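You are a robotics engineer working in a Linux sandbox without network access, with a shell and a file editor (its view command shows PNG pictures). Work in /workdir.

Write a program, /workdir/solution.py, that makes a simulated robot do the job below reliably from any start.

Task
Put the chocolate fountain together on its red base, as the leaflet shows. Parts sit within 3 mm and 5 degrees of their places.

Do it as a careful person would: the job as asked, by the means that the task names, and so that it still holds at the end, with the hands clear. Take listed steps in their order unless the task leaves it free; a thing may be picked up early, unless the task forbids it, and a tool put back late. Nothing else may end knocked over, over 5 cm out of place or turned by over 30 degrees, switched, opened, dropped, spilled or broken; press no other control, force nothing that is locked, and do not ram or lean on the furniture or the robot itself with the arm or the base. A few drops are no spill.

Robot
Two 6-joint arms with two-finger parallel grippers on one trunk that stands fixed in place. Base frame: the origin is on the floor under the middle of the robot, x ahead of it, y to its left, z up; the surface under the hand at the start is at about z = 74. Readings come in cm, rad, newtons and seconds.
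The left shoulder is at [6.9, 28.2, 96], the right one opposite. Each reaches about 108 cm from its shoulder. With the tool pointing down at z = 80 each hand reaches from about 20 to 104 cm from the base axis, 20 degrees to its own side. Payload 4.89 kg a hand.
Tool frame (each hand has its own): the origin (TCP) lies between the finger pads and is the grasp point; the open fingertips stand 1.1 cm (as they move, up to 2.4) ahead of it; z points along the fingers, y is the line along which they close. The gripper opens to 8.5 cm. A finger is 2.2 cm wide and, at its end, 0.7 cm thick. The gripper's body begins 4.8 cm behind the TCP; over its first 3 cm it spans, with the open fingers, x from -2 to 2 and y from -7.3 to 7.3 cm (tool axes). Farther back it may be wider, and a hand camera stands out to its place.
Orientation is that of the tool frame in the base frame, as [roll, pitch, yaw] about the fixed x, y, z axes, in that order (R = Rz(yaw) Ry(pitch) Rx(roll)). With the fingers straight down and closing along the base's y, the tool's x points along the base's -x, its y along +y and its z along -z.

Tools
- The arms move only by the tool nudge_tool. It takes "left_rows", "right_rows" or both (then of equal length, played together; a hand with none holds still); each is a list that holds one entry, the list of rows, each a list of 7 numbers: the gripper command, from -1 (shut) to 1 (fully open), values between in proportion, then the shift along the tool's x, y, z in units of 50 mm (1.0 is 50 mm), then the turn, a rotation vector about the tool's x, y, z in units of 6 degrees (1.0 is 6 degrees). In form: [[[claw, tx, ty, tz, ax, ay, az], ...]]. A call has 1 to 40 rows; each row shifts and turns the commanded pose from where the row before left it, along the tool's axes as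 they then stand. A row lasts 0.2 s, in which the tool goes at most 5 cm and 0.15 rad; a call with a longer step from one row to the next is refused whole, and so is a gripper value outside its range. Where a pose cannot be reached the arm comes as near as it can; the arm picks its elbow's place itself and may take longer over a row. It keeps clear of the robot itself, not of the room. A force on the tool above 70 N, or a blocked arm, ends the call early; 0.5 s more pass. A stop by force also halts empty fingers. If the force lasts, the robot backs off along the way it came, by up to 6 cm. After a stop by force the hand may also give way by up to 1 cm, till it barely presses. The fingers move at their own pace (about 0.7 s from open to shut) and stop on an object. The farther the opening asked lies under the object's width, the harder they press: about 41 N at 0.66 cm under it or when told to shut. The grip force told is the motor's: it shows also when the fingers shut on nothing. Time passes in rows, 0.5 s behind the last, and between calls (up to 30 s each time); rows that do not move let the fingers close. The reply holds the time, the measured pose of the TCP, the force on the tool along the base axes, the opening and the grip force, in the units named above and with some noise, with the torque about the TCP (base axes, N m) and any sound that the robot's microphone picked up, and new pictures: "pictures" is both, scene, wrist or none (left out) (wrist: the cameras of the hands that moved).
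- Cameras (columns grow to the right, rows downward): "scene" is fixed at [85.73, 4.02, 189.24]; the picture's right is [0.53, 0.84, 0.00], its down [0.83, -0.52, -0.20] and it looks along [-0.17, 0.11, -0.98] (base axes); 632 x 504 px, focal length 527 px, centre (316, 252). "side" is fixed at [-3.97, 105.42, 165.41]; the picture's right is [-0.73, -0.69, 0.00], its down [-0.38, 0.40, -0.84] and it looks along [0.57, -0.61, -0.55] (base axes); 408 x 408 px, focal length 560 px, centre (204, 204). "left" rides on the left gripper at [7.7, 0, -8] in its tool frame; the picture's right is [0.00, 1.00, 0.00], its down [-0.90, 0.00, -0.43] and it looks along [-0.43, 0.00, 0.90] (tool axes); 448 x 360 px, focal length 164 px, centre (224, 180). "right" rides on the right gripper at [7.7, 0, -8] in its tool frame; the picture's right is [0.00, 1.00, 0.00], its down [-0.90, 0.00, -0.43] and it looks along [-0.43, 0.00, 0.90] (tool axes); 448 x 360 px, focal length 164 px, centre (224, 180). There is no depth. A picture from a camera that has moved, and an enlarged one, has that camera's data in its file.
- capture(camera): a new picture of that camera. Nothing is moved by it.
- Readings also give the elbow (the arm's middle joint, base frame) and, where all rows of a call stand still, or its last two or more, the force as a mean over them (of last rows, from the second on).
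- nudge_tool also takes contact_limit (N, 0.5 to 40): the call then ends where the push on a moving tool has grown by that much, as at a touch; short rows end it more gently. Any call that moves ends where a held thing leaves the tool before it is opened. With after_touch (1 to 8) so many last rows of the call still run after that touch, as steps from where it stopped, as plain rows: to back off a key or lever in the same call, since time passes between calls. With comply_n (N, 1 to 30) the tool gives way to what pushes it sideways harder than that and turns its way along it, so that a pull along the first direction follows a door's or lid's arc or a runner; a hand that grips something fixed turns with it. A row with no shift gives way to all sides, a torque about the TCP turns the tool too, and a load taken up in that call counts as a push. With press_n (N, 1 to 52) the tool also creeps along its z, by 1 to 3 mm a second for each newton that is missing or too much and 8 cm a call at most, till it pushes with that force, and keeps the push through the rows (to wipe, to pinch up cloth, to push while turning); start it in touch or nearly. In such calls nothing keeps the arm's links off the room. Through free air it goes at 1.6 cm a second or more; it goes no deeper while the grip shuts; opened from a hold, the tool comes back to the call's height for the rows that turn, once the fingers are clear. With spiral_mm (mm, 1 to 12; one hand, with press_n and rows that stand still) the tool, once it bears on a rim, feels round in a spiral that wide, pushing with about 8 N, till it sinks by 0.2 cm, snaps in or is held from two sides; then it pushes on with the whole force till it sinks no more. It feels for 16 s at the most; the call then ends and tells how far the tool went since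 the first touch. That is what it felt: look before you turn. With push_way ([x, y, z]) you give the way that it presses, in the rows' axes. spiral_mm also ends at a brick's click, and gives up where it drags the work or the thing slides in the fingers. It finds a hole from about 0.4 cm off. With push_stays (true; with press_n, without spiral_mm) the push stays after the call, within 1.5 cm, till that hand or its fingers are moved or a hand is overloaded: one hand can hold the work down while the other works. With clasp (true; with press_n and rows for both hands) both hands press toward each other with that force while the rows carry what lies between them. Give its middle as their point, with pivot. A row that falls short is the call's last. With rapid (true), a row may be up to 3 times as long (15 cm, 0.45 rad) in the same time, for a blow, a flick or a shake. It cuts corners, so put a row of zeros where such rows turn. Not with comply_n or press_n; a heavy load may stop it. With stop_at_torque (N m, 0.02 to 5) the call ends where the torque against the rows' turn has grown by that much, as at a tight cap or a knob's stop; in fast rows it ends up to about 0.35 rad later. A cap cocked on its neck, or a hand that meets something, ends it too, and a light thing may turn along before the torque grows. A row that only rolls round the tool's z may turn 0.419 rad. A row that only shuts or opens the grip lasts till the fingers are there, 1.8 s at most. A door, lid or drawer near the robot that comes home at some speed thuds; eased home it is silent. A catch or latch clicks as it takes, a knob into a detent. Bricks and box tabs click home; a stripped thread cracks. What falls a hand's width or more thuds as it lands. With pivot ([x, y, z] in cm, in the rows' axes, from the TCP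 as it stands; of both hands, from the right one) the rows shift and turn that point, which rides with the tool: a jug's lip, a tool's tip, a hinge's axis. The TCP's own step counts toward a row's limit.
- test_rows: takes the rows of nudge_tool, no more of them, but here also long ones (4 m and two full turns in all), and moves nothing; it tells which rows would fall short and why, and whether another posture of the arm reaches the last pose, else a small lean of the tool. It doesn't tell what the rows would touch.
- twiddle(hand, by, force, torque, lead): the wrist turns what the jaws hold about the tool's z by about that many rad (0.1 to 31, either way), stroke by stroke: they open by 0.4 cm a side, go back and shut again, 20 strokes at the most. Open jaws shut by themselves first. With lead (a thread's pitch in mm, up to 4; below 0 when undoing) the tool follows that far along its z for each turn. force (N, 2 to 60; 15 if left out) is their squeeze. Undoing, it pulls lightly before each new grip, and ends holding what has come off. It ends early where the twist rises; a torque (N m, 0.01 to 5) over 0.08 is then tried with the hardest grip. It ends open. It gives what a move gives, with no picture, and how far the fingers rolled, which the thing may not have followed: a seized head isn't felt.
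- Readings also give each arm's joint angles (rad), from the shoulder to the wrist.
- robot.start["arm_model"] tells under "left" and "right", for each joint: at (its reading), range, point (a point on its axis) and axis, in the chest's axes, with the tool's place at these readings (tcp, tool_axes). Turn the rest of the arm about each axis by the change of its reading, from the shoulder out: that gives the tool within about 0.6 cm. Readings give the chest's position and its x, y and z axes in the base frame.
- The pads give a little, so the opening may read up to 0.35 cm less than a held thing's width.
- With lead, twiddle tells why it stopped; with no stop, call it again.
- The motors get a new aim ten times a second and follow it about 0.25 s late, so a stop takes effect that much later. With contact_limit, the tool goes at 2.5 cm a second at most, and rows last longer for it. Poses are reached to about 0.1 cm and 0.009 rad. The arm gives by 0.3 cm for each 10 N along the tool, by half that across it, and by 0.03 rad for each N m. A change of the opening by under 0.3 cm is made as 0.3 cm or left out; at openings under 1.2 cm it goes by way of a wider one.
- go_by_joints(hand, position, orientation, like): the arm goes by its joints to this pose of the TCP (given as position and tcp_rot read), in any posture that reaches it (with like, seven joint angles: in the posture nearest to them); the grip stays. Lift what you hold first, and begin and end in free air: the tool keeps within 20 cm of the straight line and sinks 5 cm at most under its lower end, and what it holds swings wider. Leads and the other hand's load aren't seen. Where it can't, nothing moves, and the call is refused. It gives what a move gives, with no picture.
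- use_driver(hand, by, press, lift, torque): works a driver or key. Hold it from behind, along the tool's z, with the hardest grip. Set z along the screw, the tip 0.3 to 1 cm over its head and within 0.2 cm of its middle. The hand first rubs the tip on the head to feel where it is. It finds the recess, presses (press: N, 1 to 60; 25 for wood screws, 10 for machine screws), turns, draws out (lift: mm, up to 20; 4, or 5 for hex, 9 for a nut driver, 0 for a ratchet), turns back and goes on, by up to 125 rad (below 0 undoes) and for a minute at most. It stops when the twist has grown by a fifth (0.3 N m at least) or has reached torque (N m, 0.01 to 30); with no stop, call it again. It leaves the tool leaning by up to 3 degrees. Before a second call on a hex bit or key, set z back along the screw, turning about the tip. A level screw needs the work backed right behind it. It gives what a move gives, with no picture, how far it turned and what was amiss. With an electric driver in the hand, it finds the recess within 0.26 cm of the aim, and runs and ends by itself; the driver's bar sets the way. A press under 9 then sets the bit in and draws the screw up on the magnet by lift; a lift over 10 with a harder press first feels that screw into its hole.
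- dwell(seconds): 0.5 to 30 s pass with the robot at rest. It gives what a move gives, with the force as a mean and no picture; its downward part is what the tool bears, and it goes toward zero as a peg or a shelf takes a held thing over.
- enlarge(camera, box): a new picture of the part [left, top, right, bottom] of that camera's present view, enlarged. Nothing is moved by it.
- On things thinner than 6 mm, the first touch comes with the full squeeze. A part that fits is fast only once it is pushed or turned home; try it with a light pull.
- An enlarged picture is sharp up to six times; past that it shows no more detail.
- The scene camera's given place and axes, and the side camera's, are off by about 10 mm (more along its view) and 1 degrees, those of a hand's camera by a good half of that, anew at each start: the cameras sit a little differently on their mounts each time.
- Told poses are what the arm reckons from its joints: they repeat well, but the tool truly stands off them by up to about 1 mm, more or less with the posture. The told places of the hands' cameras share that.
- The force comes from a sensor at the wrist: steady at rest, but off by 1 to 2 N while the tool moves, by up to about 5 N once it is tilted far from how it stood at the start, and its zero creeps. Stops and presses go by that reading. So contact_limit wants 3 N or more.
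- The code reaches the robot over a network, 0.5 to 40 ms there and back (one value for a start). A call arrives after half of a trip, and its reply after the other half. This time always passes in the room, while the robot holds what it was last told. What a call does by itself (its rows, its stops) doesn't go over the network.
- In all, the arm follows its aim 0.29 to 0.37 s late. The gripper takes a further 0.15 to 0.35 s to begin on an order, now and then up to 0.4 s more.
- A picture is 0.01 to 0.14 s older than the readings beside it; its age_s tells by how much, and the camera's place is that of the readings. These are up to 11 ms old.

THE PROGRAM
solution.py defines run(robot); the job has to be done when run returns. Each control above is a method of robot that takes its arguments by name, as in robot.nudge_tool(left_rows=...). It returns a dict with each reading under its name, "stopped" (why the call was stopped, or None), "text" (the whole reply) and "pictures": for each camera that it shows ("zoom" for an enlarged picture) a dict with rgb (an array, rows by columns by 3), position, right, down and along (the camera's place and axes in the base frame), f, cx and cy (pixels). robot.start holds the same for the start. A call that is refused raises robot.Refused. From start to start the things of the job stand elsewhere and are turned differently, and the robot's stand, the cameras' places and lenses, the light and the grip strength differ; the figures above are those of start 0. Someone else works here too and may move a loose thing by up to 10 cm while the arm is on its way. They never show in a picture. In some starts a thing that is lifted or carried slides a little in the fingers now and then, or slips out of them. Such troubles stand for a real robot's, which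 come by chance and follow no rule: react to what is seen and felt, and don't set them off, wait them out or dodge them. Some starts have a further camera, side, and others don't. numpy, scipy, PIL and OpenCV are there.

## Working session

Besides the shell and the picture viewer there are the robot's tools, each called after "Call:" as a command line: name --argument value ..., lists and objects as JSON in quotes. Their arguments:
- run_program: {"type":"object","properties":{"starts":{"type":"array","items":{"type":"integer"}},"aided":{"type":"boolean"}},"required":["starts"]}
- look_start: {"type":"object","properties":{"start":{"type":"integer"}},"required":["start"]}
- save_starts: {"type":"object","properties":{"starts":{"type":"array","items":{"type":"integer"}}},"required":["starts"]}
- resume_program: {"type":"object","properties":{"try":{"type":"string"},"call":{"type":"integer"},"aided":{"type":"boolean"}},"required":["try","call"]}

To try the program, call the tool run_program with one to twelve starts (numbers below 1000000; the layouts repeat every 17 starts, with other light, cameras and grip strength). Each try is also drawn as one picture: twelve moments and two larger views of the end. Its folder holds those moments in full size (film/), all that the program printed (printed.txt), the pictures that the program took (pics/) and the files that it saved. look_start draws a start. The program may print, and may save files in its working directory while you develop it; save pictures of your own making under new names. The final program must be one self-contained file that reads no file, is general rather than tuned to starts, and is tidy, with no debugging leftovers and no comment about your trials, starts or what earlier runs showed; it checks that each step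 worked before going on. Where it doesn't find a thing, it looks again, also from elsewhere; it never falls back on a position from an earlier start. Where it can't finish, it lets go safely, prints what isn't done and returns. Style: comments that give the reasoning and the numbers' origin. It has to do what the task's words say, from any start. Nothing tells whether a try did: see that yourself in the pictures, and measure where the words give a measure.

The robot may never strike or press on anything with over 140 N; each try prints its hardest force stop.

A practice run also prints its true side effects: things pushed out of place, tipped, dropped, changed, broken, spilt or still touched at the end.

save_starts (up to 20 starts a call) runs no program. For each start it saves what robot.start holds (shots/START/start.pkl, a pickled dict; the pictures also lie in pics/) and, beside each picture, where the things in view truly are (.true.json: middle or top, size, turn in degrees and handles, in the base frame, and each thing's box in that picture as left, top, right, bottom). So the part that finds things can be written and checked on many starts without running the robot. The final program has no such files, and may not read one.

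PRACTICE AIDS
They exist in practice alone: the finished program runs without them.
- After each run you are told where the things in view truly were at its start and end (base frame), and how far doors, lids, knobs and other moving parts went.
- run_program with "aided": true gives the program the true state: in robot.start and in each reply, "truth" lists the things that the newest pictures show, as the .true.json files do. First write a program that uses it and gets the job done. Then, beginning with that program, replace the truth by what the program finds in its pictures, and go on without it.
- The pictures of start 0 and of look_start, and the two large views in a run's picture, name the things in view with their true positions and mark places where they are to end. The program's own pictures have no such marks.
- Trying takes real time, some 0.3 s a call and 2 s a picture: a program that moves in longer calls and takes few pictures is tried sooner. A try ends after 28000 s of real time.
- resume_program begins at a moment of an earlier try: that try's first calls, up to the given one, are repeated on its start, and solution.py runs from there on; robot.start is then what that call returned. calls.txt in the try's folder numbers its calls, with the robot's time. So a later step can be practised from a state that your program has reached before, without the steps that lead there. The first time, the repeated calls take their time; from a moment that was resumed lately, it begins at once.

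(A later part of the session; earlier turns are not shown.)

```bash
cd /workdir; cat src/20_picture.py src/25_search.py
```

```text
# ---------------------------------------------------------------------------------------------
# Pictures, and fitting the things to them
# ---------------------------------------------------------------------------------------------

class Camera:
    """mount: where the camera truly sits, in the frame that the robot tells for it."""

    def __init__(self, robot, name, hand=None):
        self.robot, self.name, self.hand = robot, name, hand
        self.mount = Pose([0, 0, 0])
        self.first = Picture(robot.start["pictures"][name], self)
        self.on_tool = hand and hand.pose.inverse() @ self.first.told

    def view(self, tool=None, covers=()):
        """A picture with the camera's lens and place alone, to work out what it would show."""
        view = copy.copy(self.first)
        view.covers = list(covers)
        if self.hand:
            view.told = (tool or self.hand.pose) @ self.on_tool
        return view

    def picture(self, covers, points=None, room=0.0):
        """A new picture, enlarged on these points and some room round them; None if out of view."""
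        if points is None:
            return Picture(self.robot.capture(camera=self.name)["pictures"][self.name], self, covers)
        view = self.view()
        pixels = view.project(np.vstack([points + room * way for way in (*np.eye(3), *-np.eye(3))]))
        low, high = np.clip([pixels.min(0), pixels.max(0)], 0, view.size)
        if (high - low).min() < 4:
            return None
        # The box gets the picture's own shape; past six times no more detail shows.
        half = view.size / 2 * np.clip(((high - low) / view.size).max(), 1 / 6, 1)
        middle = np.clip((low + high) / 2, half, view.size - half)
        box = [int(round(edge)) for edge in (*(middle - half), *(middle + half))]
        return Picture(self.robot.enlarge(camera=self.name, box=box)["pictures"]["zoom"], self, covers)


class Picture:
    def __init__(self, data, camera, covers=()):
        """covers: the (shape, pose) of what may hide a thing in this picture."""
        self.camera, self.covers = camera, list(covers)
        self.rgb = np.asarray(data["rgb"])
        axes = np.c_[data["right"], data["down"], data["along"]]
        self.told = Pose(data["position"], turn(turn_vector(axes)))
        self.f = data["f"]
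        self.centre = np.array([data["cx"], data["cy"]]) - 0.5     # pixel middles are whole
        self.size = np.array(self.rgb.shape[1::-1])
        self._tensor, self._fields = None, {}

    @property
    def pose(self):
        return self.told @ self.camera.mount

    def project(self, points):
        local = self.pose.into(points)
        return self.centre + self.f * local[..., :2] / np.maximum(local[..., 2:], 0.1)

    def ray(self, pixels):
        flat = (np.asarray(pixels, float) - self.centre) / self.f
        return np.concatenate([flat, np.ones_like(flat[..., :1])], -1) @ self.pose.R.T

    def sample(self, image, points):
        """The values that an image of this picture's size has where these points show."""
        u, v = np.moveaxis(np.clip(self.project(points) + 0.5, 0, self.size - 1).astype(int), -1, 0)
        return image[v, u]

    def shows(self, pixels, rim=3):
        return ((pixels > rim) & (pixels < self.size - 1 - rim)).all(-1)

    def scale(self, point):
        """Pixels for each cm at that point."""
        return self.f / max(self.pose.into(point)[2], 3.0)

    @property
    def tensor(self):
        """The colour gradient's square (xx, xy, yy), in units of the picture's own grain."""
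        if self._tensor is None:
            # The root lifts the edges in dark regions; the blur takes out the pixel grain.
            image = cv2.GaussianBlur(np.sqrt(self.rgb.astype(np.float32) + 8) * 16, (0, 0), 0.8)
            gx, gy = cv2.Sobel(image, -1, 1, 0) / 8, cv2.Sobel(image, -1, 0, 1) / 8
            tensor = np.dstack([(gx * gx).sum(2), (gx * gy).sum(2), (gy * gy).sum(2)])
            grain = np.percentile((tensor[..., 0] + tensor[..., 2])[::3, ::3], 40)
            self._tensor = tensor / np.float32(np.clip(grain, 0.7, 4.0))
        return self._tensor

    def field(self, blur):
        """Direction of the edges (doubled angle), 0 to 1 long; blur widens their reach."""
        blur = max(1, round(2 * blur)) / 2
        if blur not in self._fields:
            xx, xy, yy = cv2.split(cv2.GaussianBlur(self.tensor, (0, 0), blur))
            field = (xx - yy + 2j * xy) / (xx + yy + 12)
            field[[0, -1]] = field[:, [0, -1]] = 0
            self._fields[blur] = field.astype(np.complex64)
        return self._fields[blur]

    def edges(self, shape, pose, others=(), spacing=5.0):
        """Points and tangents of those of the shape's edges that this picture can show."""
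        eye, step = self.pose.p, 0.6 * spacing / self.scale(pose.out(shape.middle))
        points, tangents = shape.edges(pose.into(eye), step)
        points, tangents = pose.out(points), tangents @ pose.R.T
        # Thin them out to an even spacing in the picture, so that foreshortened edges count less.
        pixels = self.project(points)
        lengths = np.linalg.norm(self.project(points + step * tangents) - pixels, axis=1) / spacing
        keep = np.diff(np.floor(np.cumsum(np.minimum(lengths, 1))), prepend=0) > 0
        keep &= self.shows(pixels) & (points[:, 2] > TABLE - 0.5)
        points, tangents = points[keep], tangents[keep]
        for cover, place in [*self.covers, *others]:
            if cover is not shape and len(points):
                keep = ~cover.hides(place.into(points + 0.05 * unit(eye - points)), place.into(eye))
                points, tangents = points[keep], tangents[keep]
        return points, tangents

    def trace(self, points, tangents):
        """The pixels of edge points, and the edges' normals there."""
        pixels = self.project(points)
        run = unit(self.project(points + 0.01 * tangents) - pixels)
        return pixels, np.c_[run[:, 1], -run[:, 0]]

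    def rub_out(self, known):
        """Take the edges of these (shape, pose) out of the picture, so that a search passes them by."""
        lines = np.zeros(self.size[::-1], np.uint8)
        for shape, pose in known:
            if isinstance(shape, Turned):
                u, v = (self.project(self.edges(shape, pose, known, 1.5)[0]) + 0.5).astype(int).T
                lines[v, u] = 1
        self.tensor[cv2.dilate(lines, cv2.getStructuringElement(cv2.MORPH_ELLIPSE, (7, 7))) > 0] = 0
        self._fields = {}

    def share(self, shape, pose, others):
        """How much of the shape's edges is in view, of what would be if nothing hid or cut them."""
        whole = copy.copy(self)
        whole.covers, whole.centre, whole.size = [], self.centre + 5000, self.size + 10000
        return len(self.edges(shape, pose, others, 2.0)[0]) / max(len(whole.edges(shape, pose, (), 2.0)[0]), 1)

    def nearest_edges(self, pixels, normals, reach):
        """For each pixel, the way along its normal to the likeliest edge, and a weight."""
        steps = np.arange(-reach - 1, reach + 1.01, 0.5)
        where = (pixels[:, None] + steps[:, None] * normals[:, None]).astype(np.float32)
        beside = (1.2 * normals[:, None, ::-1] * [1, -1]).astype(np.float32)
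        xx, xy, yy = np.moveaxis(sum(cv2.remap(self.tensor, where + k * beside, None,
                                               cv2.INTER_LINEAR) for k in (-1, 0, 1)) / 3, 2, 0)
        nx, ny = normals[:, :1], normals[:, 1:]
        across = np.maximum(xx * nx * nx + 2 * xy * nx * ny + yy * ny * ny, 0)
        # An edge counts if it stands out from the grain and runs the way the model's does.
        worth = (across / (xx + yy + 1e-6)) ** 4 * across / (across + 8)
        level = np.sqrt(across)
        before, here, after = level[:, :-4], level[:, 2:-2], level[:, 4:]
        peak = (here >= level[:, 1:-3]) & (here > level[:, 3:-1]) & (2 * here > before + after)
        merit = peak * worth[:, 2:-2] * here ** 0.25 * np.exp(-(steps[2:-2] / reach) ** 2)
        best = np.arange(len(pixels)), merit.argmax(1)
        bend = np.maximum(2 * here[best] - before[best] - after[best], 1e-6)
        way = steps[2:-2][best[1]] + np.clip(0.5 * (after[best] - before[best]) / bend, -0.5, 0.5)
        return way, peak[best] * worth[:, 2:-2][best]

    def support(self, shape, pose, others=()):
        """Share of the shape's visible edges that the picture bears out; less if few of them show."""
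        pixels, normals = self.trace(*self.edges(shape, pose, others))
        if len(pixels) == 0:
            return 0.0
        way, worth = self.nearest_edges(pixels, normals, 2)
        # Edges that fall on one line, as those of a rim seen edge-on, count as one.
        weights = 1 / KDTree(pixels).query_ball_point(pixels, 2.0, return_length=True)
        return weights[(worth > 0.3) & (np.abs(way) < 1.25)].sum() / max(weights.sum(), 60)

    def agreement(self, shape, pose):
        """Like support, but it tells a near miss from a wide one."""
        pixels, normals = self.trace(*self.edges(shape, pose))
        u, v = (pixels + 0.5).astype(int).T
        return (self.field(2)[v, u] * (normals[:, 0] - 1j * normals[:, 1]) ** 2).real.sum()


def fit(picture, shape, pose, expected, spread, others, reaches):
    """Move the pose till the shape's edges meet the picture's.

    spread: how far it may be from expected: sideways and in height (cm), and in lean (rad).
    others: the (shape, pose) of further things that may hide it.
    Gauss-Newton, with the edges sought anew in each round, as far as reaches (pixels) tell.
    """
    spread = np.array([spread[0], spread[0], spread[1]] + [spread[2]] * 3)
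    eye = picture.pose
    points, tangents = picture.edges(shape, pose, others)
    own_points, own_tangents = pose.into(points), tangents @ pose.R
    for reach in reaches if len(points) > 5 else ():
        points = pose.out(own_points)
        pixels, normals = picture.trace(points, own_tangents @ pose.R.T)
        way, worth = picture.nearest_edges(pixels, normals, reach)
        local, middle = eye.into(points), pose.out(shape.middle)
        pull = np.c_[normals, -dot(normals, local[:, :2]) / local[:, 2]] * picture.f / local[:, 2:]
        pull = pull @ eye.R.T                   # pixels for each cm that a point moves
        rows = np.c_[pull, np.cross(points - middle, pull)]
        tie = np.diag(1 / spread)
        if shape.has_spin:
            tie[3:, 3:] = tie[3:, 3:] @ (np.eye(3) - 0.999 * np.outer(pose.z, pose.z))
        off = np.r_[expected.out(shape.middle) - middle, turn_vector(swing(pose.z, expected.z))] / spread
        step = np.zeros(6)
        for width in (reach, reach / 2, reach / 3, reach / 3):
            # Wrong matches fade out.  Neighbouring points err alike, hence the low weight.
            weight = 0.3 * worth / (1 + ((way - rows @ step) / width) ** 2) ** 2
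            step = np.linalg.solve(tie.T @ tie + rows.T @ (weight[:, None] * rows),
                                   tie.T @ off + rows.T @ (weight * way))
        pose = pose.turned(turn(step[3:]), middle).shifted(step[:3])
    return pose
def view_of(shape, elevation, far, count=72):
    """Edge points and tangents as seen from so many 5-degree steps off the axis, x to the eye."""
    far = 2 ** (round(2 * np.log2(far)) / 2)
    if (elevation, far) not in shape.views:
        off = np.radians(5 * elevation + 2.5)
        points, tangents = shape.edges(shape.middle + far * np.array([np.sin(off), 0, np.cos(off)]), 0.3)
        # Spread them evenly over the picture, so that edges which fall on one line count as one.
        flat = (points - shape.middle) @ turn([0, off, 0])
        flat = flat[:, :2] / (far - flat[:, 2:])
        some, apart = [], np.full(len(points), np.inf)
        for _ in range(count):
            some.append(apart.argmax())
            apart = np.minimum(apart, np.linalg.norm(flat - flat[some[-1]], axis=1))
        shape.views[elevation, far] = (np.float32(points[some] - shape.middle),
                                       np.float32(tangents[some]))
    return shape.views[elevation, far]


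def alignment(picture, points, tangents, poses, blur):
    """For each of many poses: how well the picture's edges run along these (at most 1)."""
    field, eye, scores = picture.field(blur), picture.pose, []
    points, tangents = np.float32(points), np.float32(tangents)
    for first in range(0, len(poses.p), 1000):
        some = poses[first:first + 1000]
        frames = np.float32(some.R.transpose(0, 2, 1) @ eye.R)
        local, run = points @ frames + np.float32(eye.into(some.p))[:, None], tangents @ frames
        depth = np.maximum(local[..., 2], 1.0)
        x, y = local[..., 0] / depth, local[..., 1] / depth
        way = ((run[..., 0] - x * run[..., 2]) + 1j * (y * run[..., 2] - run[..., 1])) ** 2
        u = np.clip(x * picture.f + (picture.centre[0] + 0.5), 0, picture.size[0] - 1)
        v = np.clip(y * picture.f + (picture.centre[1] + 0.5), 0, picture.size[1] - 1)
        scores.append(-((field[v.astype(int), u.astype(int)] * way).real / (np.abs(way) + 1e-9)).mean(1))
    return np.concatenate(scores)


def match(picture, shape, middles, axes, blur):
    """The alignment of a shape in plain view, with any of these middles and axes."""
    to_eye = picture.pose.p - middles
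    elevations = np.arccos(np.clip(dot(unit(to_eye), axes), -0.9999, 0.9999)) // np.radians(5)
    beside = unit(np.cross(axes, to_eye))
    poses = Pose(middles, np.stack([np.cross(beside, axes), beside, axes], -1))
    far = np.median(np.linalg.norm(to_eye, axis=1))
    scores = np.zeros(len(middles))
    for elevation in np.unique(elevations):
        chosen = elevations == elevation
        scores[chosen] = alignment(picture, *view_of(shape.rough, elevation, far), poses[chosen], blur)
    return scores


def climb(rate, middles, axes, spread, scale, rounds=7, tries=24):
    """Improve each pose, as rate scores it, by ever smaller random steps, at first as large as spread."""
    random = np.random.default_rng(0)
    every = np.arange(len(middles))
    for size in 0.65 ** np.arange(rounds):
        steps = size * random.normal(size=(len(middles), tries, 6))
        steps[:, 0] = 0
        new_middles = middles[:, None] + steps[..., :3] * [spread[0], spread[0], spread[1]]
        new_axes = unit(axes[:, None] + steps[..., 3:] * spread[2])
        scores = rate(new_middles.reshape(-1, 3), new_axes.reshape(-1, 3),
                      min(0.5 * size * spread[0] * scale, 5)).reshape(-1, tries)
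        best = every, scores.argmax(1)
        middles, axes = new_middles[best], new_axes[best]
    return middles, axes, scores[best]


def best_apart(middles, scores, count, apart):
    """Indices of the highest scores whose places lie apart."""
    order, chosen = np.argsort(-scores)[:4000], []
    while len(order) and len(chosen) < count:
        chosen.append(order[0])
        order = order[np.linalg.norm(middles[order] - middles[order[0]], axis=1) > apart]
    return chosen


def posed(shape, middle, axis, like=None):
    """The pose with this middle and axis, spun about the axis as little as may be from like."""
    like = np.eye(3) if like is None else like.R
    axes = swing(like[:, 2], axis) @ like
    return Pose(middle - axes @ shape.middle, axes)


def shortlist(picture, shape, middles, axes, spread, climbers):
    """The likeliest few (score, pose) near any of these middles and axes, which lie about spread apart."""
    scale = picture.scale(middles[0])
    scores = match(picture, shape, middles, axes, min(0.65 * spread[0] * scale, 5))
    best = best_apart(middles + 4 * axes, scores, climbers, 2.4 * spread[0])
    middles, axes, scores = climb(partial(match, picture, shape), middles[best], axes[best], spread, scale)
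    return [(scores[i], posed(shape, middles[i], axes[i]))
            for i in best_apart(middles + 2 * axes, scores, 6, 2.0)]


def sweep(picture, shape, lean, spots):
    """The two likeliest (score, pose) of a shape with this lean and its middle at one of the spots."""
    ways = np.zeros(1)
    if 0.1 < lean < 3.0:
        ways = np.radians(np.arange(0, 360, 5 if shape.height > 8 else 30))     # it lies
        spots = spots[::len(spots) // 600 + 1]
    axes = np.repeat(np.sin(lean) * heading(ways) + np.cos(lean) * UP, len(spots), 0)
    # A short part may lean by 20 degrees on the board's edge.
    return shortlist(picture, shape, np.tile(spots, (len(ways), 1)), axes,
                     (0.3, 0.4, 0.15 if shape.height < 8 else 0.04), 24 if len(ways) == 1 else 60)[:2]


def scatter(picture, shape, spots):
    """The likeliest (score, pose) of a shape that leans any way, up to 3 cm over one of the spots."""
    random = np.random.default_rng(0)
    count = len(spots) * (400 if shape.height > 8 else 200)
    axes = unit(random.normal(size=(count, 3)))
    middles = spots[random.integers(len(spots), size=count)] + random.uniform(-0.25, 0.25, (count, 3))
    middles[:, 2] += shape.level(np.arccos(axes[:, 2])) + random.uniform(-0.5, 3.0, count)
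    return shortlist(picture, shape, middles, axes, (0.4, 0.8, 0.6 / shape.reach), 200)


def pin_down(picture, shape, expected, spread, others=()):
    """Find a shape near where it is expected.  Returns its pose and the picture's support of it."""
    def rate(middles, axes, blur):
        return alignment(picture, points[some] - middle, tangents[some],
                         Pose(middles, turn(np.cross(expected.z, axes))), blur)

    def refined(pose, reaches):
        if shape.has_spin:
            spun = [pose @ Pose([0, 0, 0], turn(spin * UP)) for spin in np.arange(16) * np.pi / 8]
            pose = max(spun, key=lambda p: picture.agreement(shape, p))
        pose = fit(picture, shape, pose, expected, spread, others, reaches)
        return picture.support(shape, pose, others), pose

    middle = expected.out(shape.middle)
    scale = picture.scale(middle)
    points, tangents = picture.edges(shape.rough, expected, others)
    if len(points) < 10:
        return expected, 0.0
    some = np.linspace(0, len(points) - 1, 100).astype(int)
    steps = np.random.default_rng(0).normal(size=(int(np.clip(5000 * spread[0], 1000, 6000)), 6))
    middles = middle + steps[:, :3] * [spread[0], spread[0], 0.6 * spread[1]]
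    axes = unit(expected.z + steps[:, 3:] * 0.6 * spread[2])
    reach = np.clip(0.2 * spread[0], 0.06, 0.25)
    best = best_apart(middles, rate(middles, axes, min(0.6 * reach * scale, 6)), 24, reach)
    middles, axes, scores = climb(rate, middles[best], axes[best],
                                  (reach, 0.4 * spread[1], 0.4 * spread[2]), scale)
    starts = [posed(shape, middles[i], axes[i], expected) for i in best_apart(middles, scores, 3, 0.12)]
    results = [refined(pose, reaches) for pose in starts + [expected]
               for reaches in ((6, 4, 3, 2, 2), (2, 2, 2))]
    # Close edges can be taken for their neighbours, which shows as a wrong distance.
    _, pose = max(results, key=lambda result: result[0])
    sight = pose.out(shape.middle) - picture.pose.p
    results += [refined(pose.shifted(share * sight), (3, 2, 2, 2)) for share in (-0.016, -0.008, 0, 0.008, 0.016)]
    support, pose = max(results, key=lambda result: result[0])
    return pose, support


def warmth(picture):
    """How red against blue each pixel is: about 0.55 on the wood, -0.45 on the board."""
    rgb = cv2.GaussianBlur(picture.rgb, (0, 0), 1.0).astype(np.float32) + 8
    return np.log(rgb[..., 0] / rgb[..., 2]), rgb[..., 0]


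def find_board(picture):
    """The pose, y along it, of the largest blue patch if that has the board's size, or None."""
    _, labels, stats, _ = cv2.connectedComponentsWithStats(np.uint8(warmth(picture)[0] < -0.12))
    for label in 1 + np.argsort(-stats[1:, cv2.CC_STAT_AREA])[:4]:
        rays = picture.ray(np.argwhere(labels == label)[:, ::-1])
        points = picture.pose.p + rays * (BOARD - picture.pose.p[2]) / rays[:, 2:]
        middle, size, way = cv2.minAreaRect(np.float32(points[:, :2]))
        if np.abs(np.sort(size) / 2 - BOARD_HALF).max() < 5:
            way = (way + 90 * (size[0] > size[1]) + 90) % 180 - 90
            return Pose([*middle, TABLE], turn(np.radians(way) * UP))
    return None


def find_leaflet(picture, shape, paper, board):
    """The pose at which paper (a mask) fills the leaflet's face and goes no farther."""
    paper = cv2.morphologyEx(np.uint8(paper), cv2.MORPH_CLOSE, np.ones((9, 9), np.uint8))  # the print
    paper = cv2.GaussianBlur(2 * np.float32(paper) - 1, (0, 0), 1.5)
    paper[[0, -1]] = paper[:, [0, -1]] = 0
    line, ends = np.linspace(0, 1, 9), np.array([[-1.0], [1.0]])
    inside = np.vstack([shape.face(1.9 * line - 0.95, np.array([[0.03], [0.35], [0.65], [0.97]])),
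                        shape.face(0.96 * ends, line)])
    beyond = np.vstack([shape.face(2 * line - 1, np.array([[-0.04], [1.04]])),
                        shape.face(1.05 * ends, line)])
    points, weights = np.vstack([inside, beyond]), np.r_[np.ones(len(inside)), -np.ones(len(beyond))]
    random = np.random.default_rng(0)
    guesses = random.uniform([10, -50, -0.6], [38, 50, 0.6], (12000, 3))     # behind the board
    for size in 0.6 ** np.arange(6):
        poses = board @ Pose(guesses * [1, 1, 0], turn(guesses * UP))
        scores = picture.sample(paper, poses.p[:, None] + points @ poses.R.transpose(0, 2, 1)) @ weights
        best = np.argsort(-scores)[:20]
        guesses = np.repeat(guesses[best], 100, 0) + size * random.normal(size=(2000, 3)) * [2, 2, 0.08]
    return poses[best[0]]
```

```bash
cd /workdir; cat src/30_arm.py src/40_hand.py src/50_bench.py
```

```text
# ---------------------------------------------------------------------------------------------
# The arms' geometry
# ---------------------------------------------------------------------------------------------

OPEN = 8.5
# Link lengths, read off robot.start["arm_model"].
UPPER_ARM, FOREARM, SIDESTEP, WRIST, HAND = 42.5, 39.2, 13.4, 10.0, 24.2
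CAMERA_AT = np.array([7.7, 0.0, -8.0])


def fingertip(opening):
    """How far the tips stand ahead of the TCP: 1.1 open, 2.4 shut, on a 5.7 cm link's arc."""
    return np.sqrt(5.715 ** 2 - (opening / 2 - 0.59) ** 2) - 3.29


def hand_balls(opening):
    """Balls that fill the gripper and its camera: (x, y, z, radius, room to keep), tool frame."""
    tip, half = fingertip(opening), opening / 2
    balls = []
    for side in (-1, 1):
        for x in (-0.75, 0.0, 0.75):        # pads: 2.2 wide, 0.7 thick
            balls += [(x, side * (half + 0.35), tip - back, 0.38, 0.05)
                      for back in (0.35, 1.0, 1.7, 2.4, 3.1)]
        for x in (-0.5, 0.5):               # the fingers' backs and their links to the body
            balls += [(x, side * (half + 0.8), tip - 1.9, 0.6, 0.1),
                      (x, side * (half + 1.0), tip - 3.1, 0.7, 0.1)]
        for x in (-0.9, 0.9):
            for share in (0.0, 0.33, 0.67, 1.0):
                z = (1 - share) * (tip - 4.6) - share * 7.6
                balls += [(x, side * ((1 - share) * (half + 0.8) + share * 1.6), z, 1.0, 0.3),
                          (x, side * ((1 - share) * (half + 2.1) + share * (half / 2 + 3.9)),
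                           z - 0.9 * share, 1.0, 0.3)]
    balls += [(x, y, -5.9, 1.1, 0.3) for x in (-1.0, 1.0) for y in (-1.4, 0.0, 1.4)]    # palm
    balls += [(0, 0, -8.2, 3.0, 0.5), (0, 0, -10.6, 3.9, 0.5), (0, 0, -13.2, 3.9, 0.6),
              (0, 0, -16.5, 4.0, 0.8), (0, 0, -20.0, 4.1, 1.0)]
    balls += [(-4.2, y, z, 1.6, 0.4) for y in (-1.0, 1.0) for z in (-8.2, -10.4)]   # box at its back
    balls += [(4.7, 0, -11.0, 1.1, 0.4), (6.2, 0, -10.3, 1.1, 0.4), (8.3, 0, -9.1, 2.1, 0.4)]  # camera
    return np.array(balls)


class Balls:
    """Part of the robot, as something that hides things or is in the way."""

    def __init__(self, centres, radii):
        self.centres, self.radii = centres, radii

    def distance(self, points):
        return (np.linalg.norm(points[..., None, :] - self.centres, axis=-1) - self.radii).min(-1)

    def hides(self, points, eye):
        to_ball = self.centres - eye
        far = np.linalg.norm(to_ball, axis=1)
        along = unit(points - eye) @ to_ball.T
        # A little more than their size closes the gaps between the balls.
        hit = (far ** 2 - along ** 2 < (self.radii + 0.15) ** 2) & (far > self.radii + 2.0)
        return (hit & (along > 0) & (along < np.linalg.norm(points - eye, axis=1)[:, None])).any(1)


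class Arm:
    """Kinematics in the posture that the arms start in: elbow up, wrist not flipped.

    Joints: turn, shoulder, elbow, and the wrist's pitch, side swing and roll.
    """

    def __init__(self, name, start):
        model = start["arm_model"][name]
        self.name, self.side = name, 1 if name == "left" else -1
        self.shoulder = np.array(start["chest position"]) + model["point"][0]
        self.limits = np.delete(model["range"], 2, 0) + [0.12, -0.12]
        self.limits[2, 0] = 0.3                     # not stretched out straight
        self.limits[4] = 0.33, np.pi - 0.33         # nor near the wrist's singular places

    def joints(self, tool):
        """The joint angles for poses of the tool, and how far they stay from their limits."""
        reach = tool.p - HAND * tool.z - self.shoulder
        far = np.maximum(np.hypot(reach[..., 0], reach[..., 1]), SIDESTEP)
        azimuth = np.arctan2(reach[..., 1], reach[..., 0]) + self.side * np.arcsin(SIDESTEP / far)
        ahead, left = heading(azimuth), heading(azimuth + np.pi / 2)
        pitch = np.arctan2(-dot(tool.z, ahead), -tool.z[..., 2])
        link = ahead * np.cos(pitch)[..., None] - UP * np.sin(pitch)[..., None]
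        out, up = dot(reach - WRIST * link, ahead), (reach - WRIST * link)[..., 2]
        elbow = np.arccos(np.clip((out ** 2 + up ** 2 - UPPER_ARM ** 2 - FOREARM ** 2)
                                  / (2 * UPPER_ARM * FOREARM), -1, 1))
        lift = np.arctan2(out, up) - np.arctan2(FOREARM * np.sin(elbow),
                                                UPPER_ARM + FOREARM * np.cos(elbow))
        x = tool.R[..., 0]
        q = np.stack([-self.side * azimuth, lift, elbow, lift + elbow - pitch,
                      np.arccos(np.clip(-self.side * dot(tool.z, left), -1, 1)),
                      np.arctan2(self.side * dot(x, np.cross(tool.z, link)), -dot(x, link))], -1)
        slack = np.minimum(q - self.limits[:, 0], self.limits[:, 1] - q).min(-1)
        return q, np.where(far > SIDESTEP + 10, slack, -1.0)

    def frames(self, q):
        """For rows of joint angles: the tool's poses, and the centres of balls that fill the links."""
        q = np.atleast_2d(q).T[..., None]
        ahead, left = heading(-self.side * q[0, :, 0]), heading(np.pi / 2 - self.side * q[0, :, 0])
        inward = -self.side * left

        def lean(by):
            return ahead * np.sin(by) + UP * np.cos(by)

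        elbow = self.shoulder + UPPER_ARM * lean(q[1])
        forearm_end = elbow + FOREARM * lean(q[1] + q[2])
        link = lean(q[1] + q[2] - q[3] + np.pi / 2)
        wrist = forearm_end + SIDESTEP * inward
        centre = wrist + WRIST * link
        z = lean(q[1] + q[2] - q[3] + np.pi) * np.sin(q[4]) + inward * np.cos(q[4])
        x = self.side * np.cross(z, link) * np.sin(q[5]) - link * np.cos(q[5])
        balls = [elbow + share * (forearm_end - elbow) for share in np.arange(0, 1.01, 0.125)]
        balls += [forearm_end + by * inward for by in (-2.0, 4.5, 9.0, SIDESTEP)]
        balls += [wrist - 2 * link, wrist + 5 * link, centre, centre - 2 * z]
        return Pose(centre + HAND * z, np.stack([x, np.cross(z, x), z], -1)), np.stack(balls, 1)

    def balls(self, q, hand):
        """Centres (for each row of q), radii and room to keep, of the links and the hand's balls."""
        tool, links = self.frames(q)
        centres = np.concatenate([tool.p[:, None] + hand[:, :3] @ tool.R.transpose(0, 2, 1), links], 1)
        count = links.shape[1]
        return centres, np.r_[hand[:, 3], [4.6] * count], np.r_[hand[:, 4], [1.2] * count]


BACK_OFF = 9.0          # a grip is looked at from this far


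def backed_off(tool, by=BACK_OFF):
    """Halfway between up and backward: the fingers part from the thing, and the camera sees it."""
    return tool.shifted(by * unit(UP - tool.z))


class Mishap(Exception):
    """A step did not work out; the part is looked for and tried again."""


class Hand(Arm):
    """One arm of the robot.  pose: where the tool is.  aim: where it was last told to be."""

    def __init__(self, robot, name):
        super().__init__(name, robot.start)
        self.robot = robot
        self.read(robot.start)
        self.aim, self.asked, self.gape = self.pose, OPEN, OPEN
        self.camera = Camera(robot, name, self)
        self.load, self.held = None, None       # the thing in the fingers, and its pose in the tool
        self.thinnest = 0.0                     # an opening under this is not the load's
        # Beside the table's front corner the arm hides nothing from the fixed camera.
        self.rest = Pose([30, 62 * self.side, 112], turn(0.7 * self.side * UP) @ np.diag([-1, 1, -1]))

    def read(self, reply):
        def reading(key):
            return np.array(reply[f"{self.name}_{key}"])

        self.pose = Pose(reading("position"), Rotation.from_euler("xyz", reading("tcp_rot")).as_matrix())
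        self.q = np.delete(reading("joint angles"), 2)
        self.opening, self.force = float(reading("opening")), reading("wrist_force")

    def follow(self, poses, **options):
        """Pass through the poses, one row each.  Returns why the robot stopped early, or None."""
        for first in range(0, len(poses), 40):
            aims = [self.aim, *poses[first:first + 40]]
            steps = [before.inverse() @ after for before, after in zip(aims, aims[1:])]
            rows = [[2 * self.asked / OPEN - 1, *(step.p / 5).tolist(),
                     *(turn_vector(step.R) / np.radians(6)).tolist()] for step in steps]
            reply = self.robot.nudge_tool(**{f"{self.name}_rows": [rows]}, pictures="none", **options)
            self.aim = aims[-1]
            self.read(reply)
            far, askew = self.pose.gap(self.aim)
            stopped = reply["stopped"] or ("it fell short" if far > 1.5 or askew > 0.1 else None)
            if stopped:
                self.aim = self.pose
            if self.load:
                self.check_load(stopped or "")
            if stopped:
                return stopped
        return None

    def take(self, thing):
        self.load, self.held = thing, self.pose.inverse() @ thing.pose
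        # Each guide is at least 0.6 thinner than the part's thinnest wall.
        self.thinnest = min(self.opening, 2 * min(thing.walls)[0]) - 0.6

    def check_load(self, stopped):
        """Carry the load's pose along.  If it is lost, the fingers may now be on its guide instead."""
        load = self.load
        load.pose = self.pose @ self.held
        if "left the tool" in stopped or self.opening < self.thinnest:
            load.pose, load.fell = None, True
            self.let_go()
            raise Mishap(f"the {load.name} slipped out of the fingers")

    def straight(self, goal, step=2.0, **options):
        """Go in a straight line; two still rows let the arm, which follows 0.3 s late, settle."""
        far, askew = self.aim.gap(goal)
        count = int(max(far / step, askew / 0.07)) + 1
        return self.follow([self.aim.toward(goal, (k + 1) / count) for k in range(count)] + [goal] * 2,
                           **options)

    def by_joints(self, corners):
        """Go from one set of joint angles to the next, easing in and out."""
        q = np.vstack([np.linspace(a, b, 60) for a, b in zip(corners, corners[1:])])
        tools = self.frames(q)[0]
        shifts = np.linalg.norm(np.diff(tools.p, axis=0), axis=1)
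        turns = np.linalg.norm(turn_vector(tools.R[1:] @ tools.R[:-1].transpose(0, 2, 1)), axis=1)
        pace = 0.75 if self.load else 0.9       # of the 5 cm and 0.15 rad that a row may take
        rows = np.r_[0, np.cumsum(np.maximum(shifts / 5, turns / 0.15) / pace + 1e-9)]
        count = int(rows[-1]) + 3
        speeds = np.minimum(np.minimum(np.arange(count) + 1, count - np.arange(count)), 3)
        marks = rows[-1] * np.cumsum(speeds) / speeds.sum()
        tools = self.frames(np.transpose([np.interp(marks, rows, joint) for joint in q.T]))[0]
        # The model and the readings differ by a hair; the first row takes that up.
        stopped = self.follow([tools[k] for k in range(count)] + [tools[-1]] * 2)
        if stopped:
            raise Mishap(f"the {self.name} arm stopped on its way: {stopped}")

    def set_opening(self, opening):
        self.asked = opening
        self.follow([self.aim])

    def let_go(self):
        """Open as wide as on the way in, and back off, slowly at first."""
        self.load = None
        self.set_opening(self.gape)
        self.straight(backed_off(self.aim, 2.0), 0.7)
        self.straight(backed_off(self.aim, BACK_OFF - 2.0))
# ---------------------------------------------------------------------------------------------
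# Keeping track of the things
# ---------------------------------------------------------------------------------------------

# Support of a thing that counts as seen.  Chrome mirrors the wood, which can make half of an outline
# vanish, so less will do where it is expected.  Bare wood or a wrong thing gives 0.1 to 0.4.
SURE, FAINT, GONE = 0.55, 0.43, 0.3
BY_SIZE = ("basin", "base", "large tier", "medium tier", "small tier", "column", "crown", "auger")


class Bench:
    """The table with its things, and the looking that keeps their poses true."""

    def __init__(self, robot):
        self.things = make_things()
        self.hands = [Hand(robot, "left"), Hand(robot, "right")]
        self.scene = Camera(robot, "scene")
        self.board = None

    def floor(self, points, rim=0.0):
        """Height of the board or table under points; rim widens the board."""
        on_board = (np.abs(self.board.into(points)[..., :2]) < BOARD_HALF + rim).all(-1)
        return np.where(on_board, BOARD, TABLE)

    def table(self, step, rim=0.0):
        """A grid of points on the table and board, this far from the table's edge."""
        x, y = (np.arange(low + rim, high - rim, step) for low, high in zip(TABLE_FROM, TABLE_TO))
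        points = self.board.out(np.stack(np.meshgrid(x, y, 0.0), -1)[:, :, 0])
        return np.dstack([points[..., :2], self.floor(points)])

    def others(self, *but):
        return [(thing.shape, thing.pose) for thing in self.things.values()
                if thing.pose and thing not in but]

    def covers(self):
        """The arms, as things that hide."""
        balls = [hand.balls(hand.q, hand_balls(hand.opening)) for hand in self.hands]
        return [(Balls(centres[0], radii), Pose([0, 0, 0])) for centres, radii, _ in balls]

    def measure(self, camera, thing, expected, spread):
        """Enlarge the place where a thing is expected.  Returns its pose and the support of that."""
        covers, others = self.covers(), self.others(thing)
        shown = camera.view(covers=covers).edges(thing.shape, expected, others, 1.5)[0]
        picture = camera.picture(covers, shown, 0.5 + 2 * spread[0]) if len(shown) > 10 else None
        if picture is None:
            return expected, 0.0
        return pin_down(picture, thing.shape, expected, spread, others)

    def settled(self, thing, pose, camera):
        """A picture tells a thing's direction best; take its distance from the top that it rests on."""
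        def slid(pose):
            hull = pose.out(shape.hull(24))
            return pose.shifted((self.floor(hull, -0.8) - hull[:, 2]).max() * sight / sight[2])

        shape, balls, lean = thing.shape, thing.shape.balls(), angle(pose.z, UP)
        rest = min(thing.rests, key=lambda rest: abs(rest - lean))
        sight, centres = pose.out(shape.middle) - camera.view().pose.p, pose.out(balls[:, :3])
        gap = min(((other.distance(place.into(centres)) - balls[:, 3]).min()
                   for other, place in self.others(thing)), default=np.inf)
        # The fixed camera tells a distance only to some 2 cm; there an odd lean has to show a prop.
        propped = gap < 0.7 if camera.hand else gap < 2.5 and thing.fell and abs(rest - lean) > 0.15
        grounded = pose.out(shape.hull())[:, 2].min() < BOARD + 4 and not propped
        flat = abs(rest - lean) < 0.025
        if grounded:
            pose = slid(slid(pose))
            hull = pose.out(shape.hull(24))
            foot = hull[hull[:, 2] < hull[:, 2].min() + 1.2]
            # A ring shows its lean well, a long part does not.  Across the board's edge it may have any.
            flat |= shape.height > 8 and np.ptp([self.floor(foot, rim) for rim in (-0.5, 0.5)]) == 0
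        if flat:
            pose = posed(shape, pose.out(shape.middle),
                         np.sin(rest) * unit(pose.z * [1, 1, 0]) + np.cos(rest) * UP, pose)
        return slid(pose) if grounded else pose

    def colours(self, picture):
        """Masks of what is neither wood nor board, and of pale paper, by the colours in this light."""
        warm, red = warmth(picture)
        points = self.table(2.0, 3.0)
        points = points[picture.shows(picture.project(points))]
        board, wood = points[points[:, 2] == BOARD], points[points[:, 2] == TABLE]
        blue = np.percentile(picture.sample(warm, board), 30) if len(board) > 30 else -0.45
        brown, bright = (np.median(picture.sample(image, wood)) if len(wood) > 30 else usual
                         for image, usual in ((warm, 0.55), (red, 220)))
        share = (warm - blue) / (brown - blue)
        foreign = (share > 0.25) & ((share < 0.75) | (red < 0.65 * bright))
        return foreign, (share > 0.3) & (share < 0.85) & (red > 0.55 * bright)

    def unexplained(self, picture):
        """A mask of the picture without the things whose places are known."""
        free = np.ones(picture.size[::-1], np.uint8)
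        for shape, pose in self.others():
            hull = pose.out(shape.hull())
            hull = hull[picture.pose.into(hull)[:, 2] > 3]
            if len(hull) > 2:
                outline = cv2.convexHull(np.int32(picture.project(hull) + 0.5))
                cv2.fillConvexPoly(free, outline, 0)
                cv2.polylines(free, [outline], True, 0, 3)
        return free

    def patches(self, picture):
        """For each foreign patch in a wide picture: a close-up, and the table's spots behind it."""
        # Thin lines of mixed colour, as along the board's edge, are no things.
        foreign = cv2.morphologyEx(self.colours(picture)[0] * self.unexplained(picture),
                                   cv2.MORPH_OPEN, np.ones((3, 3), np.uint8))
        grid = self.table(0.5, 2.0)
        marked = picture.shows(picture.project(grid)) & (picture.sample(foreign, grid) > 0)
        for arm, _ in picture.covers:
            marked[marked] = ~arm.hides(grid[marked], picture.pose.p)
        marked = cv2.morphologyEx(np.uint8(marked), cv2.MORPH_OPEN, np.ones((2, 2), np.uint8))
        # Fill in the bores, and the sides that mirror the wood.
        marked = cv2.dilate(marked, np.ones((3, 3), np.uint8))
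        marked = cv2.morphologyEx(marked, cv2.MORPH_CLOSE, cv2.getStructuringElement(2, (7, 7)))
        count, labels = cv2.connectedComponents(marked)
        patches = [grid[labels == label] for label in range(1, count)]
        patches = sorted((spots for spots in patches if len(spots) > 30), key=len)[-14:]
        patches = [(picture.camera.picture(picture.covers, spots, 5.0), spots) for spots in patches]
        return [(close_up, spots) for close_up, spots in patches if close_up]

    def search(self, picture, things, leasts=(SURE, FAINT)):
        """Look for the lost ones of these things, the largest first, on the table in a wide picture."""
        patches = [] if all(thing.pose for thing in things) else self.patches(picture)
        for least, thing in product(leasts, things):
            if thing.pose:
                continue
            free = self.unexplained(picture)
            patches = [(close_up, spots[picture.sample(free, spots) > 0]) for close_up, spots in patches]
            if thing.name == "auger" and not thing.fell:
                # The thin auger is told best by the white disc that it stands on.
                both = self.identify(patches, Thing("auger on its stand", Auger(on_stand=True)), least)
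                if both:
                    self.things["stand"].pose, thing.pose = both, both.shifted(0.6 * UP)
            thing.pose = thing.pose or self.identify(patches, thing, least)
        return patches

    def identify(self, patches, thing, least):
        """The pose of the thing at rest in one of these patches, or None."""
        guesses = []
        for (close_up, spots), lean in product(patches, thing.rests):
            if len(spots) > 15 and (thing.fell or lean < OVERTURNED):
                sights = spots - close_up.pose.p
                middles = spots + thing.shape.level(lean) * sights / sights[:, 2:]
                guesses += [(score - 0.1 * (lean > 0 and not thing.fell), pose, close_up.camera)
                            for score, pose in sweep(close_up, thing.shape, lean, middles)]
        return self.confirm(thing, guesses, least)

    def confirm(self, thing, guesses, least):
        """The best of these (score, pose, camera), each checked in a picture of its own; or None."""
        best, most = None, least
        for _, guess, camera in sorted(guesses, key=lambda guess: -guess[0])[:6]:
            pose, support = self.measure(camera, thing, guess, (0.5, 1.2, 0.1))
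            # A few edges of a mostly hidden thing can be met by chance.
            support *= min(1.0, 2 * camera.view(covers=self.covers()).share(thing.shape, pose, self.others(thing)))
            if support > most:
                best, most = self.settled(thing, pose, camera), support
            if support > SURE + 0.07 and not thing.fell:    # upside down it looks much the same
                break
        return best
```

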